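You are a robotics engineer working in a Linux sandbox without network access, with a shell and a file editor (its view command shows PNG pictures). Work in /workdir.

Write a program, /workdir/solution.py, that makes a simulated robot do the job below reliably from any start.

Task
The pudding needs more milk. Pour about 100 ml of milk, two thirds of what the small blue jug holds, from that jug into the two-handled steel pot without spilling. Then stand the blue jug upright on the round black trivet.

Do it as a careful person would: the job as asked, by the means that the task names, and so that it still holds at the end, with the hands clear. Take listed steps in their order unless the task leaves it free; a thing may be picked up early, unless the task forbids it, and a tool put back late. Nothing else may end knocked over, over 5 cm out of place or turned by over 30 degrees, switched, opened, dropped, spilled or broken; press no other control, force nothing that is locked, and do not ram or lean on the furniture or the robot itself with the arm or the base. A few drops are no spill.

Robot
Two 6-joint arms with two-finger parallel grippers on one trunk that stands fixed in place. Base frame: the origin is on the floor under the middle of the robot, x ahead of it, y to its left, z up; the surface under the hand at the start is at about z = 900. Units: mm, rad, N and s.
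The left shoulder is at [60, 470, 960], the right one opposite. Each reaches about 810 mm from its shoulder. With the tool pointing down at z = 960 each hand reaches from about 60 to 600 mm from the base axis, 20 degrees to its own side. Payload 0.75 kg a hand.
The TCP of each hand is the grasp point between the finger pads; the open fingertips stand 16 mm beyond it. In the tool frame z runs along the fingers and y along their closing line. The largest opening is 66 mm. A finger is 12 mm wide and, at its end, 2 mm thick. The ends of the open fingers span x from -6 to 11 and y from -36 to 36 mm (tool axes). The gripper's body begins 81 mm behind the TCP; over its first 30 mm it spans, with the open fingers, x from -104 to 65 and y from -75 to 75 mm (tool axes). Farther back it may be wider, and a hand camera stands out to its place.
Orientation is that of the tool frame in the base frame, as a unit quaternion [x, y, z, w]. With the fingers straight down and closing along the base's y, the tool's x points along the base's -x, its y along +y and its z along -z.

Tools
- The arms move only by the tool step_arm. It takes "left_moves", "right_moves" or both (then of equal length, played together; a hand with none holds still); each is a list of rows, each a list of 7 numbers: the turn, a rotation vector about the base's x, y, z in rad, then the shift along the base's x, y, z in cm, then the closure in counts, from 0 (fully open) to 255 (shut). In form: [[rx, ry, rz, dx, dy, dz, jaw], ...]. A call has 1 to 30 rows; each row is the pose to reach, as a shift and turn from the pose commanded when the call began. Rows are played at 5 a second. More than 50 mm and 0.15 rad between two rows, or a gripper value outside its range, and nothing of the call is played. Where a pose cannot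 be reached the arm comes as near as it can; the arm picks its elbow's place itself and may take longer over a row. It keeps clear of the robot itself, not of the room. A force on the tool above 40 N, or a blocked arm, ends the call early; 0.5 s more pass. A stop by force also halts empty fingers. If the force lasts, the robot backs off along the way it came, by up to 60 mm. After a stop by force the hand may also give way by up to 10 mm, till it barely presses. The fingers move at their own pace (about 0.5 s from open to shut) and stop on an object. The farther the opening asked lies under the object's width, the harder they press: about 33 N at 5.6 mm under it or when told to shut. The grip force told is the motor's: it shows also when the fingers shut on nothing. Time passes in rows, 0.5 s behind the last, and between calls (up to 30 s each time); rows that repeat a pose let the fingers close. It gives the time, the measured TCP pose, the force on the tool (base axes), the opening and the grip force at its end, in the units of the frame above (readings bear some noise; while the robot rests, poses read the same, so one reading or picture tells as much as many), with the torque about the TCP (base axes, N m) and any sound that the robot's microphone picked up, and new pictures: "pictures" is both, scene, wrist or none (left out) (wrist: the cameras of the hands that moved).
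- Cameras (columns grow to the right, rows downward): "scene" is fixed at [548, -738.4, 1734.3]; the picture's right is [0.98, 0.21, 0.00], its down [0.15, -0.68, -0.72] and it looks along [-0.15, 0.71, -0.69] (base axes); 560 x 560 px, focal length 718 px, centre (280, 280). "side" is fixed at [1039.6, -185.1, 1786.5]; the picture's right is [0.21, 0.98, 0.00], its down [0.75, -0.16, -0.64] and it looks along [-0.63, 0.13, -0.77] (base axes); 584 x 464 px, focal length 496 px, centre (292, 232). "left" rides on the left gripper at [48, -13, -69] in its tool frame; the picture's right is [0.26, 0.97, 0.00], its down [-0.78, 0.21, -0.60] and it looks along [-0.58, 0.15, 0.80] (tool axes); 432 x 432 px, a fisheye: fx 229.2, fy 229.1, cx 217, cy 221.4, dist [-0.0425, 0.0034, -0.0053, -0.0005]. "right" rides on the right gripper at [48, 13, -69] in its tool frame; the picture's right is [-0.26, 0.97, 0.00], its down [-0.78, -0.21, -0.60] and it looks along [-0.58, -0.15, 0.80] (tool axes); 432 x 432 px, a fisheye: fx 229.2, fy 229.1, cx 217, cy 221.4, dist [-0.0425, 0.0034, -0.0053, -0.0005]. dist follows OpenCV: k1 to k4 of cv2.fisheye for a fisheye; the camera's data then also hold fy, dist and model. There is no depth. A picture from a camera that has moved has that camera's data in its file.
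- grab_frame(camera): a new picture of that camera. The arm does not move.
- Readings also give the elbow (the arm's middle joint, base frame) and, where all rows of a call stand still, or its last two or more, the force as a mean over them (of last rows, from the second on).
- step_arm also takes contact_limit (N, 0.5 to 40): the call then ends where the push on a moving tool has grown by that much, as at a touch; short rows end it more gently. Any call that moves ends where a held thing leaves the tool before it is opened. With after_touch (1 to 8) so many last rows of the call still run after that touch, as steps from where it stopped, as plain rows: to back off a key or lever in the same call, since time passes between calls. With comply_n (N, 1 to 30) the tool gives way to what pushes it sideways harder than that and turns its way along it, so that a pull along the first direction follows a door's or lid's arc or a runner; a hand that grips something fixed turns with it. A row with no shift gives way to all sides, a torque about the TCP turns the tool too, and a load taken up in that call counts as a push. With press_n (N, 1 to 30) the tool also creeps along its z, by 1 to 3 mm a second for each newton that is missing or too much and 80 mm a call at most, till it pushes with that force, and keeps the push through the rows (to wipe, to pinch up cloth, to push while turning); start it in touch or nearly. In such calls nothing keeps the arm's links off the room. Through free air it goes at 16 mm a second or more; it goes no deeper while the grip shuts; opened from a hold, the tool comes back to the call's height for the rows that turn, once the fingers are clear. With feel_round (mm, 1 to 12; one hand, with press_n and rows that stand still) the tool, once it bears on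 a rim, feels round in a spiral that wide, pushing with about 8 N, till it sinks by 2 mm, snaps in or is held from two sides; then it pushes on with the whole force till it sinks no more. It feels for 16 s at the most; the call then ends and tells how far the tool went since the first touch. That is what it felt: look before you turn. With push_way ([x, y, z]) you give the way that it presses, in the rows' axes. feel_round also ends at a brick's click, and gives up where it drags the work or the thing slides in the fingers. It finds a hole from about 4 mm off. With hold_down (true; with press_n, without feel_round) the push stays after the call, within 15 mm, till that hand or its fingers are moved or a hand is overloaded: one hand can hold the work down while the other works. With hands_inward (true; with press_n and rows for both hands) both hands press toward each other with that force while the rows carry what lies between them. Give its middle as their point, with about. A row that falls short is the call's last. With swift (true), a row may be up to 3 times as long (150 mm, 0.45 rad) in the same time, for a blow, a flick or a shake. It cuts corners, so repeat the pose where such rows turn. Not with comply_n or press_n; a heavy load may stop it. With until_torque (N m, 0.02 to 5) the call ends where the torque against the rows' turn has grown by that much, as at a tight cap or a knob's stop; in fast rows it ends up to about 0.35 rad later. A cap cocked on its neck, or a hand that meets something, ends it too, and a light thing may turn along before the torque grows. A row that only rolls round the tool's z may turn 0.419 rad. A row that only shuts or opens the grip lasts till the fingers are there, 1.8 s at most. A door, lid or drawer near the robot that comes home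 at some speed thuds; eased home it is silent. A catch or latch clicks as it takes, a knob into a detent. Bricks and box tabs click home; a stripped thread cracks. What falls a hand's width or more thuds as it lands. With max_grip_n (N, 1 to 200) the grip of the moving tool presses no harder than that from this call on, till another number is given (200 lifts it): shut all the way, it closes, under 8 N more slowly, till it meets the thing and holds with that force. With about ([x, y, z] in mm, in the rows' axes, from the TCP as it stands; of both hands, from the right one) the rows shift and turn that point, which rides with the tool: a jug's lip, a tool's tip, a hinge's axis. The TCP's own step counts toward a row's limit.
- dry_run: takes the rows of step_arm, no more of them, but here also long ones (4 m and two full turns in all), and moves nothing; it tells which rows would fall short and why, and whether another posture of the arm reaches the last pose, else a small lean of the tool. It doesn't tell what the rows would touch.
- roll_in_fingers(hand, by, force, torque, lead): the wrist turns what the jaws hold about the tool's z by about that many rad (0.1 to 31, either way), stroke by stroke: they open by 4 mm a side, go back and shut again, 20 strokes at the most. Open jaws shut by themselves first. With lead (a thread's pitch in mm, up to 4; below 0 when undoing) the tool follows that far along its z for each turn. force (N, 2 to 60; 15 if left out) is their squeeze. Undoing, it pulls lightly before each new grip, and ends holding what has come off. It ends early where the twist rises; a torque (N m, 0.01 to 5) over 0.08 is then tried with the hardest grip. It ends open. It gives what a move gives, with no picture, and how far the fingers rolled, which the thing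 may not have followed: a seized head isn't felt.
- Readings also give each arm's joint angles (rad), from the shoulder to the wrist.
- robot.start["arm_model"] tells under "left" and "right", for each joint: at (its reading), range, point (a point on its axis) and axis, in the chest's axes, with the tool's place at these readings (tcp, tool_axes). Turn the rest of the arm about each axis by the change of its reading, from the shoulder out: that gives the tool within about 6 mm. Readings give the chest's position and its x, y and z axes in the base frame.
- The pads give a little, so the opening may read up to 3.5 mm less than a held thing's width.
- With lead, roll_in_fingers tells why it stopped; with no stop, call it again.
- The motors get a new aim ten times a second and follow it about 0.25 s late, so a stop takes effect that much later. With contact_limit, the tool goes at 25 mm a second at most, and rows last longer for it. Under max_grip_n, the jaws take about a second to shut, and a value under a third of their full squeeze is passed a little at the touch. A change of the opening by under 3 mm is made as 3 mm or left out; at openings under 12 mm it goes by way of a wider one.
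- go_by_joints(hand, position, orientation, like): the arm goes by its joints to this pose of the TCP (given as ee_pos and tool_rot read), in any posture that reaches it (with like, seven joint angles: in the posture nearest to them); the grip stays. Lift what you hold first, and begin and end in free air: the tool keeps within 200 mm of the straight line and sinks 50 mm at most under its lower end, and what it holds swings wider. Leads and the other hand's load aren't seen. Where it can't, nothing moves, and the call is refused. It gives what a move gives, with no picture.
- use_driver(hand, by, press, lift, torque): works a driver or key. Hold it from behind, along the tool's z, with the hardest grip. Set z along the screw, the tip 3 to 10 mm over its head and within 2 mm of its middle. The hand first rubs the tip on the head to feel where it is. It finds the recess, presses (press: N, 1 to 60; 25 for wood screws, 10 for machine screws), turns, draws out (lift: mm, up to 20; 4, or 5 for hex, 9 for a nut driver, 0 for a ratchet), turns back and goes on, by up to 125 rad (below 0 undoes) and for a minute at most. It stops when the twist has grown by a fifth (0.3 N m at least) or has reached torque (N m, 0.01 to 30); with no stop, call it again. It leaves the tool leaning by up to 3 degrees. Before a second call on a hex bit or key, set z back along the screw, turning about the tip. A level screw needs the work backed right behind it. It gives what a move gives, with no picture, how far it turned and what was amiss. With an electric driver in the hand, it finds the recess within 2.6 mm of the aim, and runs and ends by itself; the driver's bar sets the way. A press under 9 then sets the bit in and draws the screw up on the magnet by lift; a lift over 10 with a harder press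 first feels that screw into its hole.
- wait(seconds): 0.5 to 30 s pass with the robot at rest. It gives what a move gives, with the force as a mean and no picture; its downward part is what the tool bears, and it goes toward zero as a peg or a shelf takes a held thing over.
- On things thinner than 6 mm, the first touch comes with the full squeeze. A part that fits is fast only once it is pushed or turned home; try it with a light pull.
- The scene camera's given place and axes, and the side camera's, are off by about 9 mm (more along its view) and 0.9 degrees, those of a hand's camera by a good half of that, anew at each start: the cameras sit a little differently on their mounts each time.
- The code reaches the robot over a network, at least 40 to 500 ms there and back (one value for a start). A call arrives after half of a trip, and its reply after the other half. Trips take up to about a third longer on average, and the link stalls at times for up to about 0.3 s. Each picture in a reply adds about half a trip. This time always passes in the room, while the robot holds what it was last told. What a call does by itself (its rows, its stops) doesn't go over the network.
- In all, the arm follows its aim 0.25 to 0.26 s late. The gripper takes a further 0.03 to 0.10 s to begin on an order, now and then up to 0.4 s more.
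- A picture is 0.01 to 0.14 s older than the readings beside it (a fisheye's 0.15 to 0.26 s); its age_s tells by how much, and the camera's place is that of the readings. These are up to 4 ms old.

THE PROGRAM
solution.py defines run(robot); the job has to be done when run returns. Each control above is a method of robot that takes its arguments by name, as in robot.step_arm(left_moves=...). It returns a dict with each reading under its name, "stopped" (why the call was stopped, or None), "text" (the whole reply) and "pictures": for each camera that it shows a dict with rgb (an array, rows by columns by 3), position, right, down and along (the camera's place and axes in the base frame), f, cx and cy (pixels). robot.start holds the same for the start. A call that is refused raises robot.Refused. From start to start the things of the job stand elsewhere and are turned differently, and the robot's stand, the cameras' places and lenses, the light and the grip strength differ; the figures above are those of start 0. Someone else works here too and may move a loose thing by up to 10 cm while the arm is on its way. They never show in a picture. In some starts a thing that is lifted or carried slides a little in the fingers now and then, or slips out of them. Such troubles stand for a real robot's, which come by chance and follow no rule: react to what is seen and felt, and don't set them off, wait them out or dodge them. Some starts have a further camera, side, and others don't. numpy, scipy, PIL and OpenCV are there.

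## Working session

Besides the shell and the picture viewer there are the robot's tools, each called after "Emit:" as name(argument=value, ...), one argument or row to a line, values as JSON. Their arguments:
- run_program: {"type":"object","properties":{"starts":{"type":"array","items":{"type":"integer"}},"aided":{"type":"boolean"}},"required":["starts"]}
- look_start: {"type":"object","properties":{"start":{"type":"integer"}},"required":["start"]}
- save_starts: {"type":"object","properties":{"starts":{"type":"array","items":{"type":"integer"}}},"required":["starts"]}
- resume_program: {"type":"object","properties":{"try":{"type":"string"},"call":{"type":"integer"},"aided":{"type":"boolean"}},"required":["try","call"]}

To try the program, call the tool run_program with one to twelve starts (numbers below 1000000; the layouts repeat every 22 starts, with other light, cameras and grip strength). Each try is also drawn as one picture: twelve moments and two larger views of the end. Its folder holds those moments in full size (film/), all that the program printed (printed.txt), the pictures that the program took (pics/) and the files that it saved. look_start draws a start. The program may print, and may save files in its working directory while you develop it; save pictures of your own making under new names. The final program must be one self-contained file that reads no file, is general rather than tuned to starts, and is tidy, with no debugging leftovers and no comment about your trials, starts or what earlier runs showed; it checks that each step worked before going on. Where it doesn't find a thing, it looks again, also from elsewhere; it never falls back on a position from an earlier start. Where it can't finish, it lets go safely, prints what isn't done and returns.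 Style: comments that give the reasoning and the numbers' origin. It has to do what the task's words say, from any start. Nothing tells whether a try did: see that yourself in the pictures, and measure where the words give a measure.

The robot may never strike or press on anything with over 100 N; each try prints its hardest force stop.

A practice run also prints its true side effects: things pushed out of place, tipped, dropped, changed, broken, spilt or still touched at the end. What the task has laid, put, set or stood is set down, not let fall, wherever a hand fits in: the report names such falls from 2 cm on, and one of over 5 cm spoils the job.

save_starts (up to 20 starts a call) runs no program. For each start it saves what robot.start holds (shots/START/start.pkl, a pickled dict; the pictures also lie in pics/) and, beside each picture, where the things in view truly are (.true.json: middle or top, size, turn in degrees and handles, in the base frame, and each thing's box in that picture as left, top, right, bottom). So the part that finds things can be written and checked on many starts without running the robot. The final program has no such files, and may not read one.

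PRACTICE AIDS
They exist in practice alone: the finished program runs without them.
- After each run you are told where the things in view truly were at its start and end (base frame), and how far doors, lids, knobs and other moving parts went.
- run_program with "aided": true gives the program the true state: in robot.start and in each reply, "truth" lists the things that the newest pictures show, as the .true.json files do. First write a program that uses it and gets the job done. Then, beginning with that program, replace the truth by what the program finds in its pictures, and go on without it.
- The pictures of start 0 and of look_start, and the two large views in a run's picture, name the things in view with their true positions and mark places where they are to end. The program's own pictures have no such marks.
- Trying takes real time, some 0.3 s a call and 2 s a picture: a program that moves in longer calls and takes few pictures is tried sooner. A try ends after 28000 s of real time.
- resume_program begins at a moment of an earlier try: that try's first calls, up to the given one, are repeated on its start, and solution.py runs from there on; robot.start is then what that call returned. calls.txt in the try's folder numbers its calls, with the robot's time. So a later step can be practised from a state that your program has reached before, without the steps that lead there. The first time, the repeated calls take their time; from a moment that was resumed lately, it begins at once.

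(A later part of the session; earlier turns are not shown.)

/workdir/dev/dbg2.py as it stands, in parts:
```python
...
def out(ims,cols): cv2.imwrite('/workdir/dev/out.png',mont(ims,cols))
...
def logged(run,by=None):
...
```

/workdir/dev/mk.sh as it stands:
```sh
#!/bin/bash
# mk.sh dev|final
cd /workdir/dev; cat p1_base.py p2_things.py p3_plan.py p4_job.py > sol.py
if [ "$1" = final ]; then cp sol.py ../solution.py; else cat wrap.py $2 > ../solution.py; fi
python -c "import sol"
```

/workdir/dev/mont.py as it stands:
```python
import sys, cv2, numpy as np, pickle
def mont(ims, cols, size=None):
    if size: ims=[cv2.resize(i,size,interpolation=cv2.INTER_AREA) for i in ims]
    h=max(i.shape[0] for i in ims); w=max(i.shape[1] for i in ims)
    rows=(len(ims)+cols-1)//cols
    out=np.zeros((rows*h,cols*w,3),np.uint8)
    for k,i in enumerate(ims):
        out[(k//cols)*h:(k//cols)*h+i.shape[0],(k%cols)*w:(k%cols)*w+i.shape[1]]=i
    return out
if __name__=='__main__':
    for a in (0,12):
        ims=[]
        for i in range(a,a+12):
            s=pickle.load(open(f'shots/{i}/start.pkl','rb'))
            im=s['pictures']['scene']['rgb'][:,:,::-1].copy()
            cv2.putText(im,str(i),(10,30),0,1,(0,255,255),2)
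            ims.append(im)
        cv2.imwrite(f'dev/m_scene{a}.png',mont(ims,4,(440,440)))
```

```bash
cd /workdir/dev; cat p2_things.py
```

```text
# ---------------------------------------------------------------------------------------------- the jug
# Its shape, fitted to pictures from all sides: the body's radius over the height, and the handle's middle line.
PROFILE = CubicSpline([1, 6, 14, 22, 30, 38, 48, 58, 68, 78, 86, 93, 98.5],
                      [27.62, 29.31, 31.96, 34.44, 36.56, 37.12, 35.67, 33.46, 31.19, 29.39, 29.42, 30.39, 31.07],
                      bc_type='natural')
HANDLE = np.array([[-28.04, 77.85], [-38.62, 85.73], [-51.77, 86.69], [-65.12, 79.78], [-71.79, 65.57],
                   [-66.65, 49.17], [-50.89, 32.11], [-35.48, 29.3]])
WALL, GLAZE = 3., 78.  # the wall's thickness; inside, the blue glaze reaches down to this height
LIP, MOUTH, MIDDLE = np.array([37., 0., 100.]), 100 * UP, 60 * UP


def rings(r, z, phi=np.linspace(-np.pi, np.pi, 73)):
    """Level rings round the jug's axis, drawn out toward the spout in the top 25 mm."""
    r, z = np.asarray(r, float)[:, None], np.asarray(z, float)[:, None]
    r = r + 8.51 * np.clip((z - 75) / 25, 0, 1) ** 0.81 * np.exp(-(wrap(phi) / 0.34) ** 2)
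    return np.stack([r * np.cos(phi), r * np.sin(phi), z + 0 * phi], -1)


class JugShape:
    """The jug's blue surface. Views are given in the jug's frame."""

    def __init__(self):
        z, a, inner = np.linspace(1, 98.5, 27), np.linspace(0, np.pi, 5)[1:], np.linspace(95, GLAZE, 5)
        r = PROFILE(z)
        self.body = rings(np.r_[r[0] - 4, r[0] - 1, r, r[-1] + WALL / 2 * (np.cos(a) - 1), PROFILE(inner) - WALL],
                          np.r_[0, 0.1, z, 98.5 + WALL / 2 * np.sin(a), inner])
        line, t = CubicSpline(np.arange(8), HANDLE, bc_type='natural'), np.linspace(0, 7, 24)
        n, a = unit(line(t, 1))[:, ::-1] * [1, -1], np.linspace(0, 2 * np.pi, 13)
        xz = line(t)[:, None] + 4.11 * np.cos(a)[None, :, None] * n[:, None]  # the handle is 8 by 12 mm thick
        self.handle = np.stack([xz[..., 0], 6.22 * np.sin(a) + 0 * xz[..., 0], xz[..., 1]], -1)
        self.normals = [unit(np.cross(np.gradient(G, axis=1), np.gradient(G, axis=0)))
                        for G in (self.body, self.handle)]
        self.normals[1] *= -np.sign(self.normals[1][13, 0, 0])
        self.hull = np.r_[self.body[[1, 12, 29], :72:6].reshape(-1, 3), self.handle[6:20:3, :12:3].reshape(-1, 3)]

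    def mask(self, view, zoom=1, inside=False):
        """The pixels that are blue; with inside, also those of the white inside."""
        mask = np.zeros(np.array(view.blue.shape) * zoom, np.uint8)
        body, handle = (np.round(((view.project(G) + 0.5) * zoom - 0.5).clip(-3000, 3000) * 16).astype(np.int32)
                        for G in (self.body, self.handle))
        for uv in (body[:-7], handle):
            for k in range(len(uv) - 1):
                cv2.fillConvexPoly(mask, cv2.convexHull(uv[k:k + 2].reshape(-1, 2)), 1, 8, 4)
        if view.eye[2] > MOUTH[2] and not inside:
            white = np.ones_like(mask)
            for uv in body[-8:]:
                white &= cv2.fillPoly(np.zeros_like(mask), [uv], 1, 8, 4)
            mask &= 1 - white
        return mask

    def outline(self, view):
        """Points where the blue ends in the picture, and their outward normals there."""
        X, N = [], []
        for G, n in zip((self.body, self.handle), self.normals):
            facing = ((G - view.eye) * n).sum(-1)
            for a, b in ((np.s_[:-1], np.s_[1:]), (np.s_[:, :-1], np.s_[:, 1:])):
                cut = facing[a] * facing[b] < 0
                t = (facing[a][cut] / (facing[a][cut] - facing[b][cut]))[:, None]
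                X.append(G[a][cut] * (1 - t) + G[b][cut] * t)
                N.append(n[a][cut] * (1 - t) + n[b][cut] * t)
        X, N = np.concatenate(X), np.concatenate(N)
        uv = view.project(X)
        N = unit(view.project(X + 0.05 * N) - uv + 1e-12)
        mask, seen = self.mask(view, 2), view.shows(uv)
        for d, blue in ((-1.5, 1), (1.5, 0), (3, 0)):
            seen &= map_coordinates(mask, ((uv + d * N) * 2 + 0.5).T[::-1], order=0, cval=2) == blue
        return X[seen], N[seen]


JUG = JugShape()
KNOWN = 0.04  # twist for fits from close by, where neither spout nor handle may show in the outline


def fit_jug(view, J, lean=0.1, twist=0.5):
    """Lays the jug's outline on the blue edges, from a pose that is off by up to 8 mm, lean and twist.

    Gives the pose and the share of the outline that lies on an edge: over 0.8 for a good fit in plain
    view, under 0.4 for a wrong one.
    """
    def moved(x):
        R = turn(x[:3])
        return J @ frame(R, MIDDLE - R @ MIDDLE + x[3:])

    x = np.zeros(6)
    for reach in np.round(np.geomspace(max(8 * view.scale(apply(J, MIDDLE)), 2), 1.6, 8).clip(2)):
        X, N = JUG.outline(view.within(moved(x)))
        if len(X) < 30:
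            return J, 0.
        miss, fall = steepest(view.blue, view.within(moved(x)).project(X), N, reach)
        sharp = fall > max(4., 0.25 * np.percentile(fall, 70))
        x = improve(x, lambda x: (view.within(moved(x)).project(X) * N).sum(1), miss,
                    sharp / (1 + (3 * miss / reach) ** 2) ** 2 / (reach / 2) ** 2, [lean, lean, twist, 25, 25, 25])
    return moved(x), np.mean(sharp & (abs(miss) < 1))


def blueness(view):
    """About 0.4 on the jug and 0 on white or grey things, whatever the light's colour."""
    white = view.soft[view.grey >= np.percentile(view.grey, 70)].mean(0)
    r, g, b = np.moveaxis(view.soft * white.mean() / white, -1, 0)
    return ((b - np.maximum(r, g)) / (b + 15)).astype(np.float32) * view.free


def match(view, blue, J, span):
    """Slides the jug's silhouette by up to span mm to where it covers the blue best: the overlap and that pose."""
    mask = JUG.mask(view.within(J))
    x, y, w, h = cv2.boundingRect(mask)
    if min(w, h) < 8:
        return 0., J
    n = int(span * view.scale(apply(J, MIDDLE))) + 1
    shape = np.pad(mask[y:y + h, x:x + w], 5).astype(np.float32)

    def total(image, weight):
        window = np.pad(image.astype(np.float32), n + 5)[y:y + h + 2 * n + 10, x:x + w + 2 * n + 10]
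        return cv2.matchTemplate(window, weight, cv2.TM_CCORR)

    either = np.maximum(total(view.free, shape) + total(blue, 1 - shape), 0.35 * shape.sum())
    _, overlap, _, (dx, dy) = cv2.minMaxLoc(total(blue, shape) / either)
    R = turn(np.cross(*view.ray(np.array([[0, 0], [dx - n, dy - n]]) + [x + w / 2, y + h / 2])))
    return overlap, pivoted(J, R, view.eye)


def refind_jug(view, guesses, span, twist=0.5):
    """The best fit from among rough guesses, which may be off by span across the view."""
    blue = np.clip(6 * blueness(view) - 0.5, 0, 1)
    matches = sorted((match(view, blue, J, span) for J in guesses), key=lambda m: -m[0])
    return max((fit_jug(view, J, twist=twist) for _, J in matches[:3]), key=lambda fit: fit[1])


def find_jug(view, base):
    """The jug standing at the height base anywhere in the picture: its pose (or None) and the fit's share."""
    blue = blueness(view)
    core = cv2.morphologyEx((blue > 0.22).astype(np.uint8), cv2.MORPH_OPEN, np.ones((3, 3)))
    count, labels, stats, middles = cv2.connectedComponentsWithStats(
        cv2.morphologyEx(core, cv2.MORPH_CLOSE, np.ones((9, 9))))
    found = [(0., None, 0.)]
    for k in range(1, count):
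        spot = view.on_plane(middles[k], base + MIDDLE[2])
        size = stats[k, cv2.CC_STAT_AREA] / view.scale(spot) ** 2  # the whole jug shows about 6000 square mm
        if not 500 < size < 20000 or not all(a < c < b for c, (a, b) in zip(spot, AREA)):
            continue
        share, tries = np.clip(2.5 * blue / np.percentile(blue[labels == k], 70) - 0.6, 0, 1), []
        for yaw in rad(np.arange(0, 360, 15)):
            middle = spot
            for span in (45, 12):
                overlap, J = match(view, share, frame(rz(yaw), middle - MIDDLE), span)
                middle = view.on_plane(view.project(apply(J, MIDDLE)), spot[2])
            tries.append((overlap, frame(rz(yaw), middle - MIDDLE)))
        for overlap, J in sorted(tries, key=lambda t: -t[0])[:4]:
            if overlap > 0.4:
                J, quality = fit_jug(view, J, lean=0.05)
                found.append((quality * match(view, share, J, 0)[0], J, quality))
    return max(found, key=lambda f: f[0])[1:]


def milk_level(view, J):
    """The height at which the jug's shaded far wall meets the milk, or None if no such edge shows.

    The wall is darkest just over the milk. Farther down, the edge of a shadow on the milk may be stronger.
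    """
    local, z = view.within(J), np.arange(8, GLAZE - 4, 0.5)
    X = rings(PROFILE(z) - WALL, z, heading(-local.eye) + np.linspace(-0.7, 0.7, 29))
    uv = local.project(X)
    seen = local.shows(uv) & (norm(local.on_plane(uv, MOUTH[2])[..., :2], axis=-1) < 26.5)  # through the mouth
    grey, both = sample(view.grey, uv), seen[:-6] & seen[6:]
    darkest = z[np.argmin([np.median(row[some]) if some.sum() > 8 else np.inf for row, some in zip(grey, seen)])]
    rise = ((grey[:-6] - grey[6:]) * both).sum(1) / np.maximum(both.sum(1), 12)
    k, step = summit(rise[None] * (z[3:-3] > darkest - 9))
    return z[3] + 0.5 * k[0] if step[0] > 0.1 else None


# --------------------------------------------------------------------------------------- pot and trivet
RIM_Z, RIM_IN, RIM_OUT, PUDDING_Z = 1001., 105., 115.5, 938.  # the pot's flanged rim, and what is in it
EAR_Z, EAR_R, EAR_AT = 985., 46., 111.  # its handles are loops of this radius, this far from its middle
TRIVET_Z, TRIVET_R, TRIVET_FEET = 918., 90., 80.  # the trivet's top, its radius, and that of its feet's circle
MARGIN = 50.  # what a place to stand the jug on keeps from the counter's edge and from other things
GRID, BORDER = 2., 60  # views from above: mm a pixel, and the pixels by which they exceed AREA


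def from_above(view, z):
    """The level plane at the height z as the view shows it: its points, their grey, and which are seen."""
    x, y = (np.arange(a - GRID * BORDER, b + GRID * BORDER, GRID) for a, b in AREA)
    X = np.stack(np.broadcast_arrays(x[:, None], y[None], z), -1)
    uv = view.project(X)
    seen = view.shows(uv) & (unit(X - view.eye) @ view.pose[:3, 2] > 0.45)
    return X, sample(view.grey, uv), cv2.erode(seen.astype(np.uint8), np.ones((3, 3)))


def edges(grey, seen, strong):
    """The gradient as a complex number, of a size that levels off at 1 for strong edges."""
    g = (cv2.Sobel(grey, cv2.CV_32F, 0, 1) + 1j * cv2.Sobel(grey, cv2.CV_32F, 1, 0)) / 8 * seen
    return g / np.sqrt(abs(g) ** 2 + strong ** 2)


def ring_mean(image, r0, r1, order=0):
    """The mean over a ring round each pixel. Of edges, order 1 takes the outward part; of their squares,
    order 2 takes how much more they run along the ring than across it."""
    n = int(r1 / GRID) + 1
    d = GRID * (np.arange(-n, n + 1)[:, None] + 1j * np.arange(-n, n + 1)[None])
    ring = (abs(d) >= r0) & (abs(d) <= r1)
    kernel = ring * np.exp(1j * order * np.angle(d)) / ring.sum()
    return sum(cv2.filter2D(part(image).astype(np.float32), -1, part(kernel), borderType=cv2.BORDER_CONSTANT)
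               for part in (np.real, np.imag))


def peak(X, score, least, near):
    """The best place in AREA, or within 13 cm of near: as far as a thing may be moved and misjudged."""
    X, score = X[BORDER:-BORDER, BORDER:-BORDER], score[BORDER:-BORDER, BORDER:-BORDER]
    score = score if near is None else score * (norm((X - near) * FLAT, axis=-1) < 130)
    return X[np.unravel_index(score.argmax(), score.shape)] if score.max() > least else None


SIZES = (0.91, 0.955, 1., 1.045, 1.09)  # a camera that is a few degrees off shows things that much off in size


def find_pot(view, near=None, least=0.6):
    """The middle of the pot's rim, or None.

    What the steel mirrors varies, but three circles over one another stay: the flange's band of fine lines,
    the light pudding's edge against the wall, and the shadow round the foot. The pot scores about 1 from
    above, other things under 0.6. From a hand's low view it scores less, so there it has to be expected.
    """
    X, grey, seen = from_above(view, RIM_Z)
    fine = edges(grey - cv2.GaussianBlur(grey, (0, 0), 3), seen, 0.03) ** 2
    rim = np.max([ring_mean(fine, s * RIM_IN - 1, s * RIM_OUT + 2, 2) for s in SIZES], 0)
    pudding = -ring_mean(edges(*from_above(view, PUDDING_Z)[1:], 0.015), 88, 102, 1)
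    foot = ring_mean(edges(*from_above(view, COUNTER + 3)[1:], 0.015), 104, 122, 1)
    score = rim / np.maximum(ring_mean(seen, RIM_IN, RIM_OUT), 0.6) + (pudding + foot) / 2
    return peak(X, score, least, near)


def find_trivet(view, near=None):
    """The middle of the trivet's top: a dark ring on the light counter, filled with parallel bars. Or None.

    The dark corners of hob and tray pass for part of such a ring, but lack the bars: they stay under 0.8,
    while the trivet scores over 0.9 unless much of it is hidden.
    """
    X, grey, seen = from_above(view, TRIVET_Z - 3)
    g = edges(grey, seen, 0.06)
    ring = np.max([ring_mean(g, s * TRIVET_R - 3, s * TRIVET_R + 4, 1) /
                   np.maximum(ring_mean(seen, s * TRIVET_R - 3, s * TRIVET_R + 4), 0.7) for s in SIZES], 0)
    bars = np.hypot(ring_mean(g ** 2, 0, 70), ring_mean(1j * g ** 2, 0, 70)) / np.maximum(ring_mean(seen, 0, 70), 0.45)
    middle = peak(X, ring + np.minimum(bars, 0.3), 0.85 if near is None else 0.75, near)
    return None if middle is None else middle + 3 * UP


def find_ears(view, pot):
    """The heading of the line through the pot's handles: where two loops of glints stand out from its wall."""
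    headings = rad(np.arange(0, 180, 3))
    arc = level(np.linspace(-1.2, 1.2, 15))[:, None] * np.arange(EAR_R - 14, EAR_R + 4, 1.5)[:, None] + [EAR_AT, 0, 0]
    uv = view.project(np.einsum('hij,arj->hari', rz(np.r_[headings, headings + np.pi]), arc) + pot * FLAT + EAR_Z * UP)
    slope = abs(np.diff(sample(view.grey, uv), axis=2)).mean(2) * view.shows(uv).all(2)
    return headings[(slope / (slope + 0.03)).mean(1).reshape(2, -1).sum(0).argmax()]


def find_bare(view, J):
    """Places on the counter that keep MARGIN from its edge and from all things but the jug."""
    X, grey, seen = from_above(view, COUNTER)
    plain = (seen > 0) & (abs(edges(cv2.GaussianBlur(grey, (0, 0), 1), seen, 0.03)) < 0.75)
    plain &= grey > np.percentile(grey[plain], 75) - 0.7
    jug = cv2.dilate(JUG.mask(view.within(J), inside=True), np.ones((3, 3)), iterations=int(12 * view.scale(J[:3, 3])))
    hidden = sample(jug, view.project(X)) > 0
    _, labels = cv2.connectedComponents(cv2.erode(plain.astype(np.uint8), np.ones((5, 5))))
    beside = labels[(norm((X - J[:3, 3]) * FLAT, axis=-1) < 120) & (labels > 0)]
    if not len(beside):
        return np.zeros((0, 3))
    top = cv2.dilate((labels == np.bincount(beside).argmax()).astype(np.uint8), np.ones((5, 5)))
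    outline = cv2.fillConvexPoly(np.zeros_like(top), cv2.convexHull(cv2.findNonZero(top)), 1)
    room = GRID * cv2.distanceTransform(top | (outline & hidden), cv2.DIST_L2, 5)
    return X[::3, ::3][room[::3, ::3] > MARGIN]
```

```bash
cd /workdir/dev; ./mk.sh dev; cat h_faults.py | head -40; cat dbg2.py
```

```text
def HOOK(R):
    jug=[t for t in R.start['truth'] if t['name']=='milk jug'][0]['centre']
    case={(340,128):"topup",(370,233):"topup",(326,171):"topup"}.get((round(jug[0]),round(jug[1])))
    R.say('case',case,'x')
    J=sol.Job; n=[0]
    def once(name,k,act,after=False):
        f=getattr(J,name); n=[0]
        def g(s,*a,**kw):
            n[0]+=1
            if n[0]==k and not after: act(s)
            r=f(s,*a,**kw)
            if n[0]==k and after: act(s)
            return r
        setattr(J,name,g)
    if case=='topup': once('pour',1,lambda s: setattr(s,'misread',rad(-5.5)))
    if case=='giveup':
        w=J.watch
        def bad(s,*a): raise sol.Hitch('injected')
        J.watch=bad
    if case=='moved':
        def lie(s): s.jug=shifted(s.jug@frame(rz(0.6)),[-40,85,0])
        once('scout',1,lie,True)
    if case=='drop':
        def drop(s): s.hand.grip(90); s.hand.grip(SHUT)
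        once('carry',2,drop,True)
    if case=='potmoved':
        sv=J.survey; st={'on':True}
        def survey(s):
            r=sv(s)
            if s.way_back is not None: st['on']=False
            if st['on'] and s.pot is not None: s.pot=s.pot+[0,70,0]
            return r
        J.survey=survey
import pickle, sys, glob, json
sys.path.insert(0,'/workdir/dev')
from sol import *
from mont import mont
np.set_printoptions(suppress=True,precision=2,linewidth=170)
deg=np.degrees
def truth(r,name):
    t=[t for t in r.get('truth',[]) if t['name']==name and 'centre' in t]; return t[0] if t else None
def true_jug(j):
    R=rz(np.radians(j['yaw']+180)); return frame(R,np.array([*j['centre'][:2],j['foot_top_z'][0]])+R[:,0]*18.4)
def show(M): return f"{M[:3,3].round(1)} {np.degrees(Rotation.from_matrix(M[:3,:3]).as_rotvec()).round(1)}"
def overlay(view,J=None,z=2,gamma=0.7,pts=None,text=None):
    im=(255*(view.rgb[:,:,::-1]/255.)**gamma).astype('uint8'); im=cv2.resize(im,None,fx=z,fy=z,interpolation=cv2.INTER_CUBIC)
    if J is not None:
        X,_=JUG.outline(view.within(J))
        for u in view.within(J).project(X): cv2.circle(im,tuple(np.round((u+.5)*z-.5).astype(int)),1 if z>2 else 0,(0,255,255),-1)
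    if pts is not None:
        for u in view.project(np.asarray(pts).reshape(-1,3)): cv2.circle(im,tuple(np.round((u+.5)*z-.5).astype(int)),1 if z>1 else 0,(0,0,255),-1)
    if text is not None: cv2.putText(im,str(text),(5,22),0,0.7,(0,255,255),2)
    return im
def out(ims,cols): cv2.imwrite('/workdir/dev/out.png',mont(ims,cols))
def shot(i):
    s=pickle.load(open(f'/workdir/shots/{i}/start.pkl','rb')); th={}
    for k in (i%22,i%22+22):
        for f in glob.glob(f'/workdir/shots/{k}/pics/*.true.json'):
            for t in json.load(open(f))['things']:
                if 'centre' in t: th[t['name']]=t
                elif t['name']=='trivet': th.setdefault('trivet',{'centre':t['top']})
    return s,th
def hview(pic,r,cam,m=None):
    m=shifted(nominal_mount(cam),[4,0,-7]) if m is None else m; v=View(pic,m); v=v.without(finger_mask(v,r[cam+'_gripper_width'])); return v.at(forward(np.delete(r[cam+'_joint angles'],2),cam)@m)
def shot_view(s,cam):
    return hview(s['pictures'][cam],s,cam) if cam in ('left','right') else View(s['pictures'][cam])
def circle(P,r,n=90): return apply(P,r*level(np.linspace(0,2*np.pi,n)))

def logged(run,by=None):
    L=pickle.load(open(f'/workdir/runs/{run}/log.pkl','rb')); res=[]
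    for i,(k,a,r) in enumerate(L):
        if 'view' in r and (by is None or r.get('by') in by):
            pose,mount,op=r['view']; v=View(r['pictures'][a['camera']],mount)
            x,y=np.moveaxis((np.indices(v.free.shape)[::-1].T.swapaxes(0,1)-v.c)/v.f,-1,0)
            res.append((i,v.without(finger_mask(v,op)|(np.hypot(x,y)>1)|(y>0.63)).at(pose),r))
    return res
```

Emit:
run_program(
  starts=[230,233],
)

```text
start 230: the program ran to its end; ended at 231 s after 132 calls; force stops 0; side effects: none; picture: runs/043_start230/film.png
truly, at the start (base frame, mm): milk jug middle [340.0, 128.0, 950.0], turned -122.0 degrees; steel pot middle [530.0, -20.0, 951.0], turned -90.0 degrees; trivet top [578.0, 297.0, 918.0], turned -59.0 degrees; ramekin middle [597.0, -475.0, 932.0], turned -53.0 degrees; ramekin middle [597.0, -345.0, 932.0], turned -90.0 degrees; ramekin middle [597.0, -605.0, 932.0], turned -16.0 degrees; trivet middle [578.0, 297.0, 909.0], turned -59.0 degrees; wooden tray middle [662.0, -475.0, 931.0], turned -90.0 degrees
truly, at the end (base frame, mm): milk jug middle [600.0, 276.0, 968.0], turned -18.0 degrees; steel pot middle [530.0, -20.0, 951.0], turned -90.0 degrees; trivet top [578.0, 297.0, 918.0], turned -59.0 degrees; ramekin middle [597.0, -475.0, 932.0], turned -53.0 degrees; ramekin middle [597.0, -345.0, 932.0], turned -90.0 degrees; ramekin middle [597.0, -605.0, 932.0], turned -16.0 degrees; trivet middle [578.0, 297.0, 909.0], turned -59.0 degrees; oven temperature dial middle [535.0, 531.0, 808.0], turned to 0.0 degrees (shut 0.0, open 260.0); front right knob middle [643.0, 617.0, 921.0], turned to 0.0 degrees (shut 0.0, open 160.0); wooden tray middle [662.0, -475.0, 931.0], turned -90.0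 degrees
truly, parts that move: top baking drawer unit drawer slides from 0 (shut) to 470 (open) mm: 0 at the start, 0 to 0 on the way, 0 at the end; oven temperature dial turns from 0 (shut) to 260 (open) degrees: 0 at the start, 0 to 0 on the way, 0 at the end; front right knob turns from 0 (shut) to 160 (open) degrees: 0 at the start, 0 to 0 on the way, 0 at the end; second baking drawer unit drawer slides from 0 (shut) to 470 (open) mm: 0 at the start, 0 to 0 on the way, 0 at the end; kitchen scale tare button slides from 0 (shut) to 2 (open) mm: -0 at the start, -0 to -0 on the way, -0 at the end; back right knob turns from 0 (shut) to 160 (open) degrees: 0 at the start, 0 to 0 on the way, 0 at the end; back left knob turns from 0 (shut) to 160 (open) degrees: 0 at the start, 0 to 0 on the way, 0 at the end
The jug has slid in the fingers and needs a new grip.
Done: about 98 of 100 ml are poured.
Done: the jug stands upright on the trivet.

start 233: the program ran to its end; ended at 296 s after 205 calls; force stops 0; side effects: none; picture: runs/043_start233/film.png
truly, at the start (base frame, mm): milk jug middle [404.0, 173.0, 950.0], turned -144.0 degrees; steel pot middle [580.0, -70.0, 951.0], turned -90.0 degrees; trivet top [642.0, 197.0, 918.0], turned -94.0 degrees; ramekin middle [647.0, -525.0, 932.0], turned -53.0 degrees; ramekin middle [647.0, -395.0, 932.0], turned -90.0 degrees
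truly, at the end (base frame, mm): milk jug middle [636.0, 192.0, 968.0], turned -22.0 degrees; steel pot middle [580.0, -70.0, 951.0], turned -90.0 degrees; trivet top [642.0, 197.0, 918.0], turned -94.0 degrees; ramekin middle [647.0, -525.0, 932.0], turned -53.0 degrees; ramekin middle [647.0, -395.0, 932.0], turned -90.0 degrees
truly, parts that move: top baking drawer unit drawer slides from 0 (shut) to 470 (open) mm: 0 at the start, 0 to 0 on the way, 0 at the end; oven temperature dial turns from 0 (shut) to 260 (open) degrees: 0 at the start, 0 to 0 on the way, 0 at the end; second baking drawer unit drawer slides from 0 (shut) to 470 (open) mm: 0 at the start, 0 to 0 on the way, 0 at the end; kitchen scale tare button slides from 0 (shut) to 2 (open) mm: -0 at the start, -0 to -0 on the way, -0 at the end; front right knob turns from 0 (shut) to 160 (open) degrees: 0 at the start, 0 to 0 on the way, 0 at the end; back right knob turns from 0 (shut) to 160 (open) degrees: 0 at the start, 0 to 0 on the way, 0 at the end; back left knob turns from 0 (shut) to 160 (open) degrees: 0 at the start, 0 to 0 on the way, 0 at the end
Done: about 103 of 100 ml are poured.
Done: the jug stands upright on the trivet.
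```

```bash
cd /workdir/runs; grep -E "check_hold|plan|touch_down|!" 043_start230/log.txt | cut -c1-260 | head -30; echo; grep -E "watch|find_pot|!" 043_start233/log.txt | cut -c1-200 | tail -42
```

```text
8 16s plan (Leg(13 left [ 0.  27.3 84.5] [-172.4   -1.3   30.4] to [ 500.97  -14.35 1101.57    1.88    1.27]), True) 
21 40s check_hold None True grasp [-0.9 26.6 84.1] [-171.6   -2.    30.9] open 5.3 askew [0.47 1.06 0.  ] [ 0.02 -0.06  2.86] mid [340. 123. 951.] yaw -120 tilt 0.8  F20
25 44s check_hold None False grasp [-1.2 27.5 94.3] [174.9   3.6 -30.7] open 4.6 askew [0.47 1.06 0.  ] [ 0.02 -0.06  2.86] mid [334. 122. 954.] yaw -122 tilt 7.8  F18
35 56s touch_down None [311.45 153.3  998.07] [2.5, -1.7, -4.2]
42 62s plan (Leg(11 left [ 0.  27.3 84.5] [-172.4   -1.3   30.4] to [ 500.46    0.26 1101.57    1.89    1.27]), True) 
54 78s check_hold None True grasp [-1.1 26.4 85. ] [-171.9   -3.3   31. ] open 5.3 askew [ 0.46  1.26 -0.  ] [ 0.01 -0.04  3.71] mid [326. 124. 950.] yaw -122 tilt 0.3  F20
58 82s check_hold None True grasp [-1.1 26.4 85. ] [-172.    -3.5   31. ] open 5.3 askew [ 0.46  1.26 -0.  ] [ 0.01 -0.04  3.71] mid [326. 124. 967.] yaw -122 tilt 0.5  F15
59 82s plan (Leg(11 left [-1.1 26.4 85. ] [-172.    -3.5   31. ] to [ 500.46    0.26 1101.67    1.89    1.27]), True) 
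62 90s check_hold None True grasp [-0.8 27.  85.8] [-173.2   -4.3   28.9] open 5.1 askew [ 0.46  1.26 -0.  ] [ 0.01 -0.04  3.71] mid [ 353.  141. 1013.] yaw -77 tilt 6.1  F20
65 94s check_hold None True grasp [-0.9 26.9 85.7] [-173.1   -4.6   28.8] open 5.1 askew [ 0.46  1.26 -0.  ] [ 0.01 -0.04  3.71] mid [ 358.  139. 1087.] yaw -71 tilt 12.3  F14
89 150s check_hold None True grasp [-1.5 27.7 85.6] [-175.5   -7.5   26.3] open 4.2 askew [ 0.46  1.26 -0.  ] [ 0.01 -0.04  3.71] mid [ 358.  138. 1097.] yaw -73 tilt 14.8  F25
90 150s plan (Leg(5 left [-1.5 27.7 85.6] [-175.5   -7.5   26.3] to [ 572.94  279.35 1017.86   -3.4     0.05]), True) 
92 155s check_hold None True grasp [-2.4 27.2 86. ] [-175.1   -9.9   26. ] open 4.2 askew [ 0.46  1.26 -0.  ] [ 0.01 -0.04  3.71] mid [ 379.  155. 1028.] yaw -70 tilt 8.0  F5
95 160s check_hold None True grasp [-3.1 26.6 85.7] [-174.6  -11.8   26.1] open 4.2 askew [ 0.46  1.26 -0.  ] [ 0.01 -0.04  3.71] mid [440. 189. 986.] yaw -54 tilt 3.2  F16
98 164s check_hold None True grasp [-4.4 25.8 85.6] [-173.9  -14.9   25.8] open 4.2 askew [ 0.46  1.26 -0.  ] [ 0.01 -0.04  3.71] mid [511. 228. 986.] yaw -37 tilt 3.2  F18
101 170s check_hold None True grasp [-4.7 26.3 86.1] [-174.6  -15.5   25.9] open 4.2 askew [ 0.46  1.26 -0.  ] [ 0.01 -0.04  3.71] mid [593. 274. 984.] yaw -15 tilt 3.1  F28
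114 185s touch_down None [ 573.68  252.66 1009.9 ] [-15.9, 7.1, -10.4]

26 37s find_pot [ 574.  -82. 1001.] 
30 43s find_pot [ 572.  -82. 1001.] 
34 49s find_pot [ 570.  -84. 1001.] 
38 54s find_pot [ 570.  -84. 1001.] 
53 69s find_pot [ 574.  -82. 1001.] 
76 99s find_pot [ 574.  -82. 1001.] 
79 102s find_pot [ 574.  -82. 1001.] 
82 106s find_pot [ 584.  -80. 1001.] 
85 110s find_pot None 
86 110s find_pot [ 582.  -64. 1001.] 
89 115s find_pot [ 584.  -80. 1001.] 
92 122s find_pot None 
93 122s find_pot [ 574.  -56. 1001.] 
97 136s find_pot [ 574.  -74. 1001.] 
97 136s watch 0.720 deg 41.2 lip [-53. -61.  90.] askew [4.97 0.09 2.96] [ 0.07 -0.02  0.27] mid [ 560.  -53. 1089.] yaw 58 tilt 41.3  F23
99 139s find_pot [ 568.  -74. 1001.] 
99 139s watch 0.878 deg 50.3 lip [-10. -35.  81.] askew [6.47 1.27 2.19] [ 0.07 -0.02  0.27] mid [ 597.  -25. 1093.] yaw 61 tilt 50.4  F19
101 143s find_pot [ 570.  -74. 1001.] 
101 143s watch 1.009 deg 57.8 lip [-10. -33.  60.] askew [6.75 1.18 1.93] [ 0.07 -0.02  0.27] mid [ 597.  -26. 1081.] yaw 61 tilt 57.8  F27
103 146s find_pot [ 572.  -74. 1001.] 
103 146s watch 1.149 deg 65.8 lip [-14. -34.  63.] askew [7.34 1.38 2.39] [ 0.07 -0.02  0.27] mid [ 592.  -30. 1094.] yaw 60 tilt 65.8  F25
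105 148s find_pot [ 572.  -74. 1001.] 
105 148s watch 1.249 deg 71.6 lip [-13. -35.  66.] askew [6.81 0.64 2.88] [ 0.07 -0.02  0.27] mid [ 592.  -34. 1104.] yaw 64 tilt 71.6  F23
107 150s find_pot [ 572.  -74. 1001.] 
107 150s watch 1.287 deg 73.8 lip [-13. -36.  71.] askew [6.77 0.56 2.98] [ 0.07 -0.02  0.27] mid [ 590.  -36. 1111.] yaw 64 tilt 73.8  F5
109 156s find_pot [ 574.  -72. 1001.] 
109 156s watch 1.284 deg 73.6 lip [-14. -36.  71.] askew [6.67 0.71 3.12] [ 0.07 -0.02  0.27] mid [ 590.  -36. 1111.] yaw 64 tilt 73.6  F3
118 182s find_pot [ 578.  -84. 1001.] 
121 186s find_pot None 
122 186s find_pot [ 578.  -64. 1001.] 
126 192s find_pot [ 580.  -64. 1001.] 
129 196s find_pot [ 582.  -70. 1001.] 
132 200s find_pot [ 578.  -66. 1001.] 
149 221s find_pot [ 580.  -72. 1001.] 
171 253s find_pot [ 574.  -80. 1001.] 
174 258s find_pot [ 574.  -82. 1001.] 
178 263s find_pot [ 574.  -82. 1001.] 
181 268s find_pot [ 574.  -80. 1001.] 
184 272s find_pot [ 574.  -80. 1001.] 
187 276s find_pot [ 572.  -80. 1001.] 
188 276s find_pot [ 570.  -80. 1001.] 
201 290s find_pot [ 574.  -80. 1001.] 
```

```bash
cd /workdir/runs; cat 042_start233/printed.txt; cat 042_start233/calls.txt | awk '{printf "%s:%s:%s ", $1,$2,substr($4,1,4)} END{print ""}'; ls 042_start233/pics/*.png | xargs -n1 basename | tr '\n' ' '
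```

```text
Hitch: the pot is not where it was.
The jug has slid in the fingers and needs a new grip.
Done: about 102 of 100 ml are poured.
Done: the jug stands upright on the trivet.
1:0.1:grab 2:3.9:step 3:3.9:grab 4:4.7:grab 5:5.7:grab 6:9.2:step 7:13.0:step 8:13.0:grab 9:18.7:step 10:23.4:step 11:23.5:grab 12:25.8:step 13:25.8:grab 14:27.7:step 15:28.6:step 16:28.7:grab 17:30.3:step 18:31.3:step 19:31.4:grab 20:33.4:step 21:33.5:grab 22:35.1:step 23:36.0:step 24:37.2:step 25:37.2:grab 26:37.4:grab 27:41.2:step 28:43.5:step 29:43.5:grab 30:43.6:grab 31:46.7:step 32:49.1:step 33:49.1:grab 34:49.3:grab 35:52.4:step 36:54.8:step 37:54.8:grab 38:54.9:grab 39:56.6:step 40:57.6:step 41:58.5:step 42:59.5:step 43:60.5:step 44:61.4:step 45:62.4:step 46:63.4:step 47:64.3:step 48:66.3:step 49:66.4:grab 50:67.8:step 51:69.8:step 52:69.8:grab 53:70.0:grab 54:70.7:grab 55:76.7:step 56:82.2:step 57:82.3:grab 58:84.5:step 59:85.5:step 60:86.5:step 61:87.4:step 62:87.5:grab 63:89.1:step 64:90.1:step 65:91.1:step 66:91.2:grab 67:92.8:step 68:93.8:step 69:94.8:step 70:95.7:step 71:95.8:grab 72:97.8:step 73:97.8:grab 74:99.5:step 75:100.5:step 76:101.4:step 77:101.5:grab 78:101.6:grab 79:105.3:step 80:105.4:grab 81:105.5:grab 82:109.2:step 83:109.2:grab 84:109.3:grab 85:112.4:step 86:112.5:grab 87:112.6:grab 88:113.3:grab 89:116.0:step 90:118.2:step 91:118.3:grab 92:118.4:grab 93:122.0:step 94:125.0:step 95:125.1:grab 96:125.8:grab 97:129.1:step 98:132.1:step 99:132.1:grab 100:132.2:grab 101:134.1:step 102:134.2:grab 103:134.3:grab 104:138.0:step 105:141.0:step 106:141.1:grab 107:142.0:grab 108:146.5:step 109:150.7:step 110:154.8:step 111:154.9:grab 112:158.1:step 113:158.2:grab 114:161.7:step 115:161.7:grab 116:165.0:step 117:165.0:grab 118:167.5:step 119:167.6:grab 120:169.6:step 121:169.7:grab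 122:175.7:wait 123:175.8:grab 124:179.0:step 125:181.1:wait 126:185.2:step 127:189.4:step 128:193.6:step 129:197.1:step 130:200.5:step 131:200.6:grab 132:200.7:grab 133:204.4:step 134:204.5:grab 135:204.6:grab 136:207.7:step 137:209.9:step 138:209.9:grab 139:210.0:grab 140:213.7:step 141:213.7:grab 142:213.8:grab 143:217.6:step 144:217.7:grab 145:217.8:grab 146:219.7:step 147:220.6:step 148:221.6:step 149:222.6:step 150:223.5:step 151:224.5:step 152:225.4:step 153:227.4:step 154:227.5:grab 155:228.9:step 156:230.8:step 157:230.9:grab 158:235.6:step 159:239.9:step 160:240.0:grab 161:240.5:grab 162:241.2:grab 163:245.8:step 164:249.4:step 165:252.8:step 166:256.1:step 167:256.2:grab 168:258.6:step 169:259.6:step 170:260.6:step 171:261.5:step 172:261.6:grab 173:263.4:step 174:264.4:step 175:265.3:step 176:265.4:grab 177:267.0:step 178:267.1:grab 179:269.1:step 180:269.1:grab 181:270.7:step 182:271.7:step 183:271.8:grab 184:271.9:grab 185:275.8:step 186:275.8:grab 187:275.9:grab 188:279.6:step 189:279.7:grab 190:279.8:grab 191:281.4:step 192:282.4:step 193:283.4:step 194:284.3:step 195:285.3:step 196:286.3:step 197:287.2:step 198:288.2:step 199:289.2:step 200:290.1:step 201:292.1:step 202:292.1:grab 203:293.6:step 204:295.7:step 205:295.8:grab 206:295.9:grab 207:296.6:grab 208:300.9:step 209:304.3:step 210:304.3:grab 211:306.6:step 212:306.6:grab 213:308.4:step 214:308.5:grab 215:310.1:step 216:310.1:grab 217:312.2:step 218:312.2:grab 219:313.9:step 220:314.8:step 221:315.8:step 222:316.8:step 223:316.8:grab 224:316.9:grab 225:318.9:step 226:319.9:step 227:320.8:step 228:321.8:step 229:323.0:step 230:323.9:step 231:324.9:step 232:325.8:step 233:326.8:step 234:328.8:step 235:328.8:grab 236:330.2:step 237:332.0:step 238:332.1:grab 239:332.2:grab 240:333.1:grab 241:335.6:step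 242:335.6:grab 243:337.9:step 244:338.8:step 245:339.8:step 246:340.8:step 247:340.8:grab 248:342.5:step 249:343.4:step 250:344.4:step 251:345.4:step 252:345.4:grab 253:347.1:step 254:348.0:step 255:348.1:grab 256:350.1:step 257:350.2:grab 258:351.8:step 259:352.8:step 260:353.7:step 261:353.8:grab 262:353.9:grab 263:358.9:step 264:358.9:grab 265:359.0:grab 266:362.8:step 267:362.8:grab 268:362.9:grab 269:366.4:step 270:366.5:grab 271:366.6:grab 272:370.7:step 273:370.8:grab 274:371.0:grab 275:371.8:grab 276:373.7:step 277:374.7:step 278:375.6:step 279:376.6:step 280:377.6:step 281:378.6:step 282:379.5:step 283:380.5:step 284:381.5:step 285:382.5:step 286:384.5:step 287:384.5:grab 288:386.0:step 289:387.8:step 290:387.8:grab 291:387.9:grab 292:388.8:grab 293:393.3:step 294:393.4:grab 295:393.5:grab 
000_left.png 000_right.png 000_scene.png 000_side.png 001_scene.png 003_left.png 004_scene.png 005_side.png 009_right.png 013_left.png 016_left.png 019_left.png 023_left.png 025_left.png 030_left.png 031_scene.png 035_left.png 036_scene.png 040_left.png 041_scene.png 045_left.png 046_scene.png 059_left.png 062_left.png 063_scene.png 064_side.png 069_right.png 075_right.png 079_right.png 085_right.png 087_right.png 092_right.png 093_scene.png 095_right.png 096_scene.png 098_right.png 099_scene.png 101_right.png 102_scene.png 103_side.png 106_right.png 107_scene.png 111_scene.png 112_side.png 116_right.png 117_scene.png 119_right.png 120_scene.png 123_scene.png 124_side.png 129_left.png 131_left.png 134_left.png 136_left.png 138_left.png 140_left.png 143_left.png 153_right.png 154_scene.png 156_right.png 157_scene.png 160_right.png 161_scene.png 163_right.png 164_scene.png 166_right.png 167_scene.png 176_right.png 180_right.png 183_right.png 184_scene.png 185_side.png 191_left.png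 196_left.png 200_left.png 202_left.png 204_left.png 208_left.png 209_scene.png 211_left.png 212_scene.png 214_left.png 215_scene.png 227_left.png 231_left.png 232_scene.png 233_side.png 236_left.png 238_left.png 240_left.png 242_left.png 245_left.png 250_left.png 251_scene.png 262_left.png 265_left.png 266_scene.png 267_side.png 269_left.png 274_left.png 279_left.png 282_left.png 285_left.png 289_left.png 290_scene.png 292_left.png 293_scene.png 295_left.png 296_scene.png 298_left.png 299_scene.png 301_left.png 302_scene.png 303_scene.png 315_left.png 318_left.png 319_scene.png 320_side.png 322_scene.png 323_side.png 
```

```bash
cd /workdir/dev; cat > t54.py <<'EOF'
from dbg2 import *
ims=[]
for d,names in (('042_start230',['024_left','028_left','033_left']),):
    for n in names:
        im=cv2.imread(f'/workdir/runs/{d}/pics/{n}.png'); im=(255*(im/255.)**0.6).astype('uint8'); im=cv2.resize(im,None,fx=1.4,fy=1.4)
        cv2.putText(im,d+' '+n,(5,22),0,0.6,(0,255,255),2); ims.append(im)
for i,v,r in logged('043_start230',['check_hold'])[:3]:
    im=(255*(v.rgb[:,:,::-1]/255.)**0.6).astype('uint8'); im=cv2.resize(im,None,fx=1.4,fy=1.4); cv2.putText(im,f'043 #{i}',(5,22),0,0.6,(0,255,255),2); ims.append(im)
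out(ims,3)
EOF
python t54.py
```

```text
(no output)
```

View /workdir/dev/out.png

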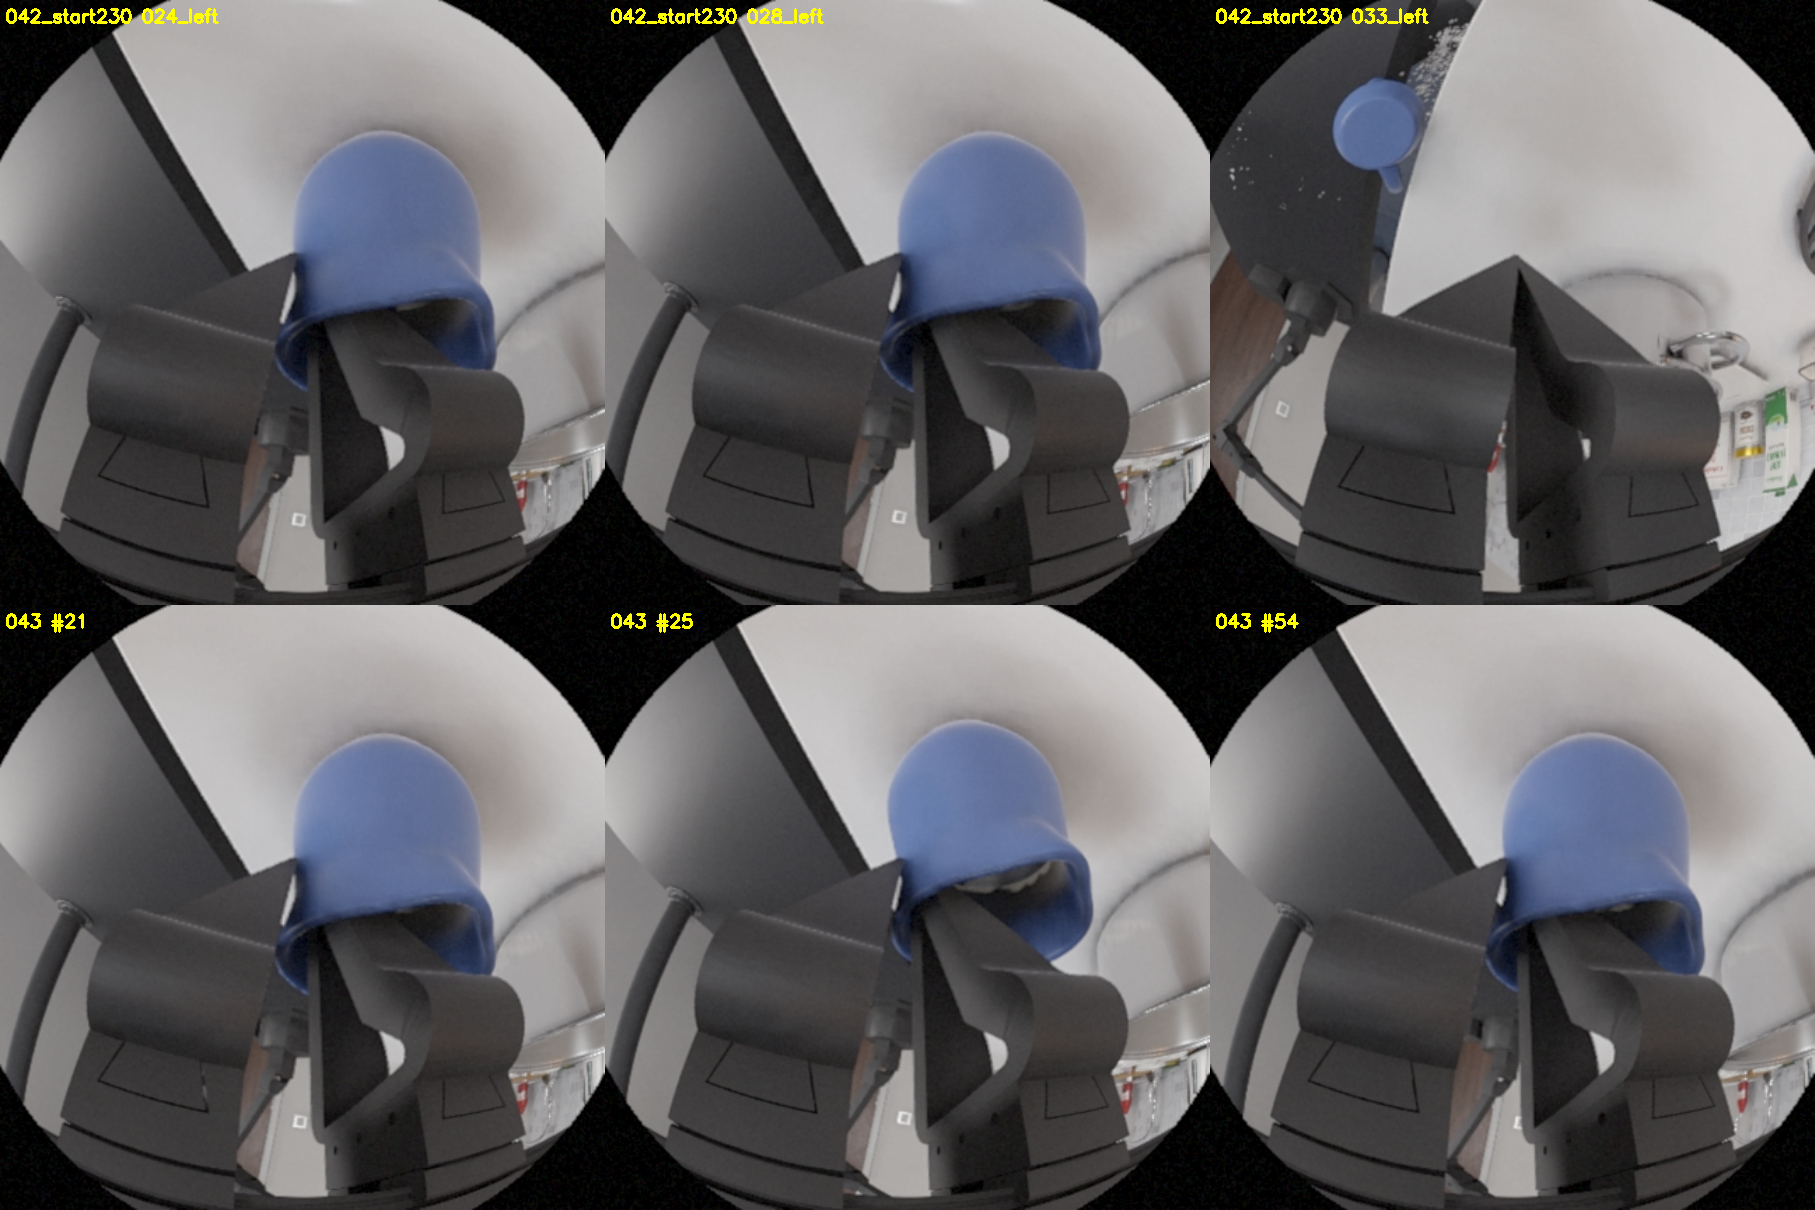

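```bash
cd /workdir; cat > solution.py <<'EOF'
import cv2
def run(robot):
    s=robot.start
    print({k:s[k] for k in ('time_s','left_ee_pos','left_gripper_width','left_finger_force')})
    p=robot.grab_frame(camera='left')['pictures']['left']
    cv2.imwrite('mid.png',p['rgb'][:,:,::-1])
EOF
```

```text
(no output)
```

Emit:
resume_program(
  try="042_start230",
  call=25,
)

```text
start 230: the program ran to its end; ended at 47 s after 1 calls; force stops 0; side effects: cream jug is still touched; picture: runs/044_start230/film.png
truly, at the start (base frame, mm): milk jug middle [340.0, 128.0, 950.0], turned -122.0 degrees; steel pot middle [530.0, -20.0, 951.0], turned -90.0 degrees; trivet top [578.0, 297.0, 918.0], turned -59.0 degrees; ramekin middle [597.0, -475.0, 932.0], turned -53.0 degrees; ramekin middle [597.0, -345.0, 932.0], turned -90.0 degrees; ramekin middle [597.0, -605.0, 932.0], turned -16.0 degrees; trivet middle [578.0, 297.0, 909.0], turned -59.0 degrees; wooden tray middle [662.0, -475.0, 931.0], turned -90.0 degrees
truly, at the end (base frame, mm): milk jug middle [351.0, 141.0, 968.0], turned -92.0 degrees; steel pot middle [530.0, -20.0, 951.0], turned -90.0 degrees; trivet top [578.0, 297.0, 918.0], turned -59.0 degrees; top baking drawer unit drawer middle [479.0, 78.0, 779.0], slid to 0.0 (shut 0.0, open 470.0); trivet middle [578.0, 297.0, 909.0], turned -59.0 degrees; ramekin middle [597.0, -475.0, 932.0], turned -53.0 degrees; second baking drawer unit drawer middle [479.0, 78.0, 635.0], slid to 0.0 (shut 0.0, open 470.0); ramekin middle [597.0, -345.0, 932.0], turned -90.0 degrees; ramekin middle [597.0, -605.0, 932.0], turned -16.0 degrees; wooden tray middle [662.0, -475.0, 931.0], turned -90.0 degrees
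truly, parts that move: top baking drawer unit drawer slides from 0 (shut) to 470 (open) mm: 0 at the start, 0 to 0 on the way, 0 at the end; oven temperature dial turns from 0 (shut) to 260 (open) degrees: 0 at the start, 0 to 0 on the way, 0 at the end; front right knob turns from 0 (shut) to 160 (open) degrees: 0 at the start, 0 to 0 on the way, 0 at the end; second baking drawer unit drawer slides from 0 (shut) to 470 (open) mm: 0 at the start, 0 to 0 on the way, 0 at the end
{'time_s': 46.6, 'left_ee_pos': [323.6, 153.9, 1005.9], 'left_gripper_width': 5.3, 'left_finger_force': 24.7}
```

```bash
cd /workdir/dev; ./mk.sh final; ls ../runs/044_start230; python - <<'EOF'
from dbg2 import *
ims=[]
for f in ('/workdir/runs/042_start230/pics/028_left.png','/workdir/runs/044_start230/mid.png','/workdir/runs/042_start230/film/06_50s.png'):
    im=cv2.imread(f); im=(255*(im/255.)**0.6).astype('uint8'); im=cv2.resize(im,(600,600)); ims.append(im)
out(ims,3)
EOF
```

```text
calls.txt
film
film.png
mid.png
pics
printed.txt
solution.py
```

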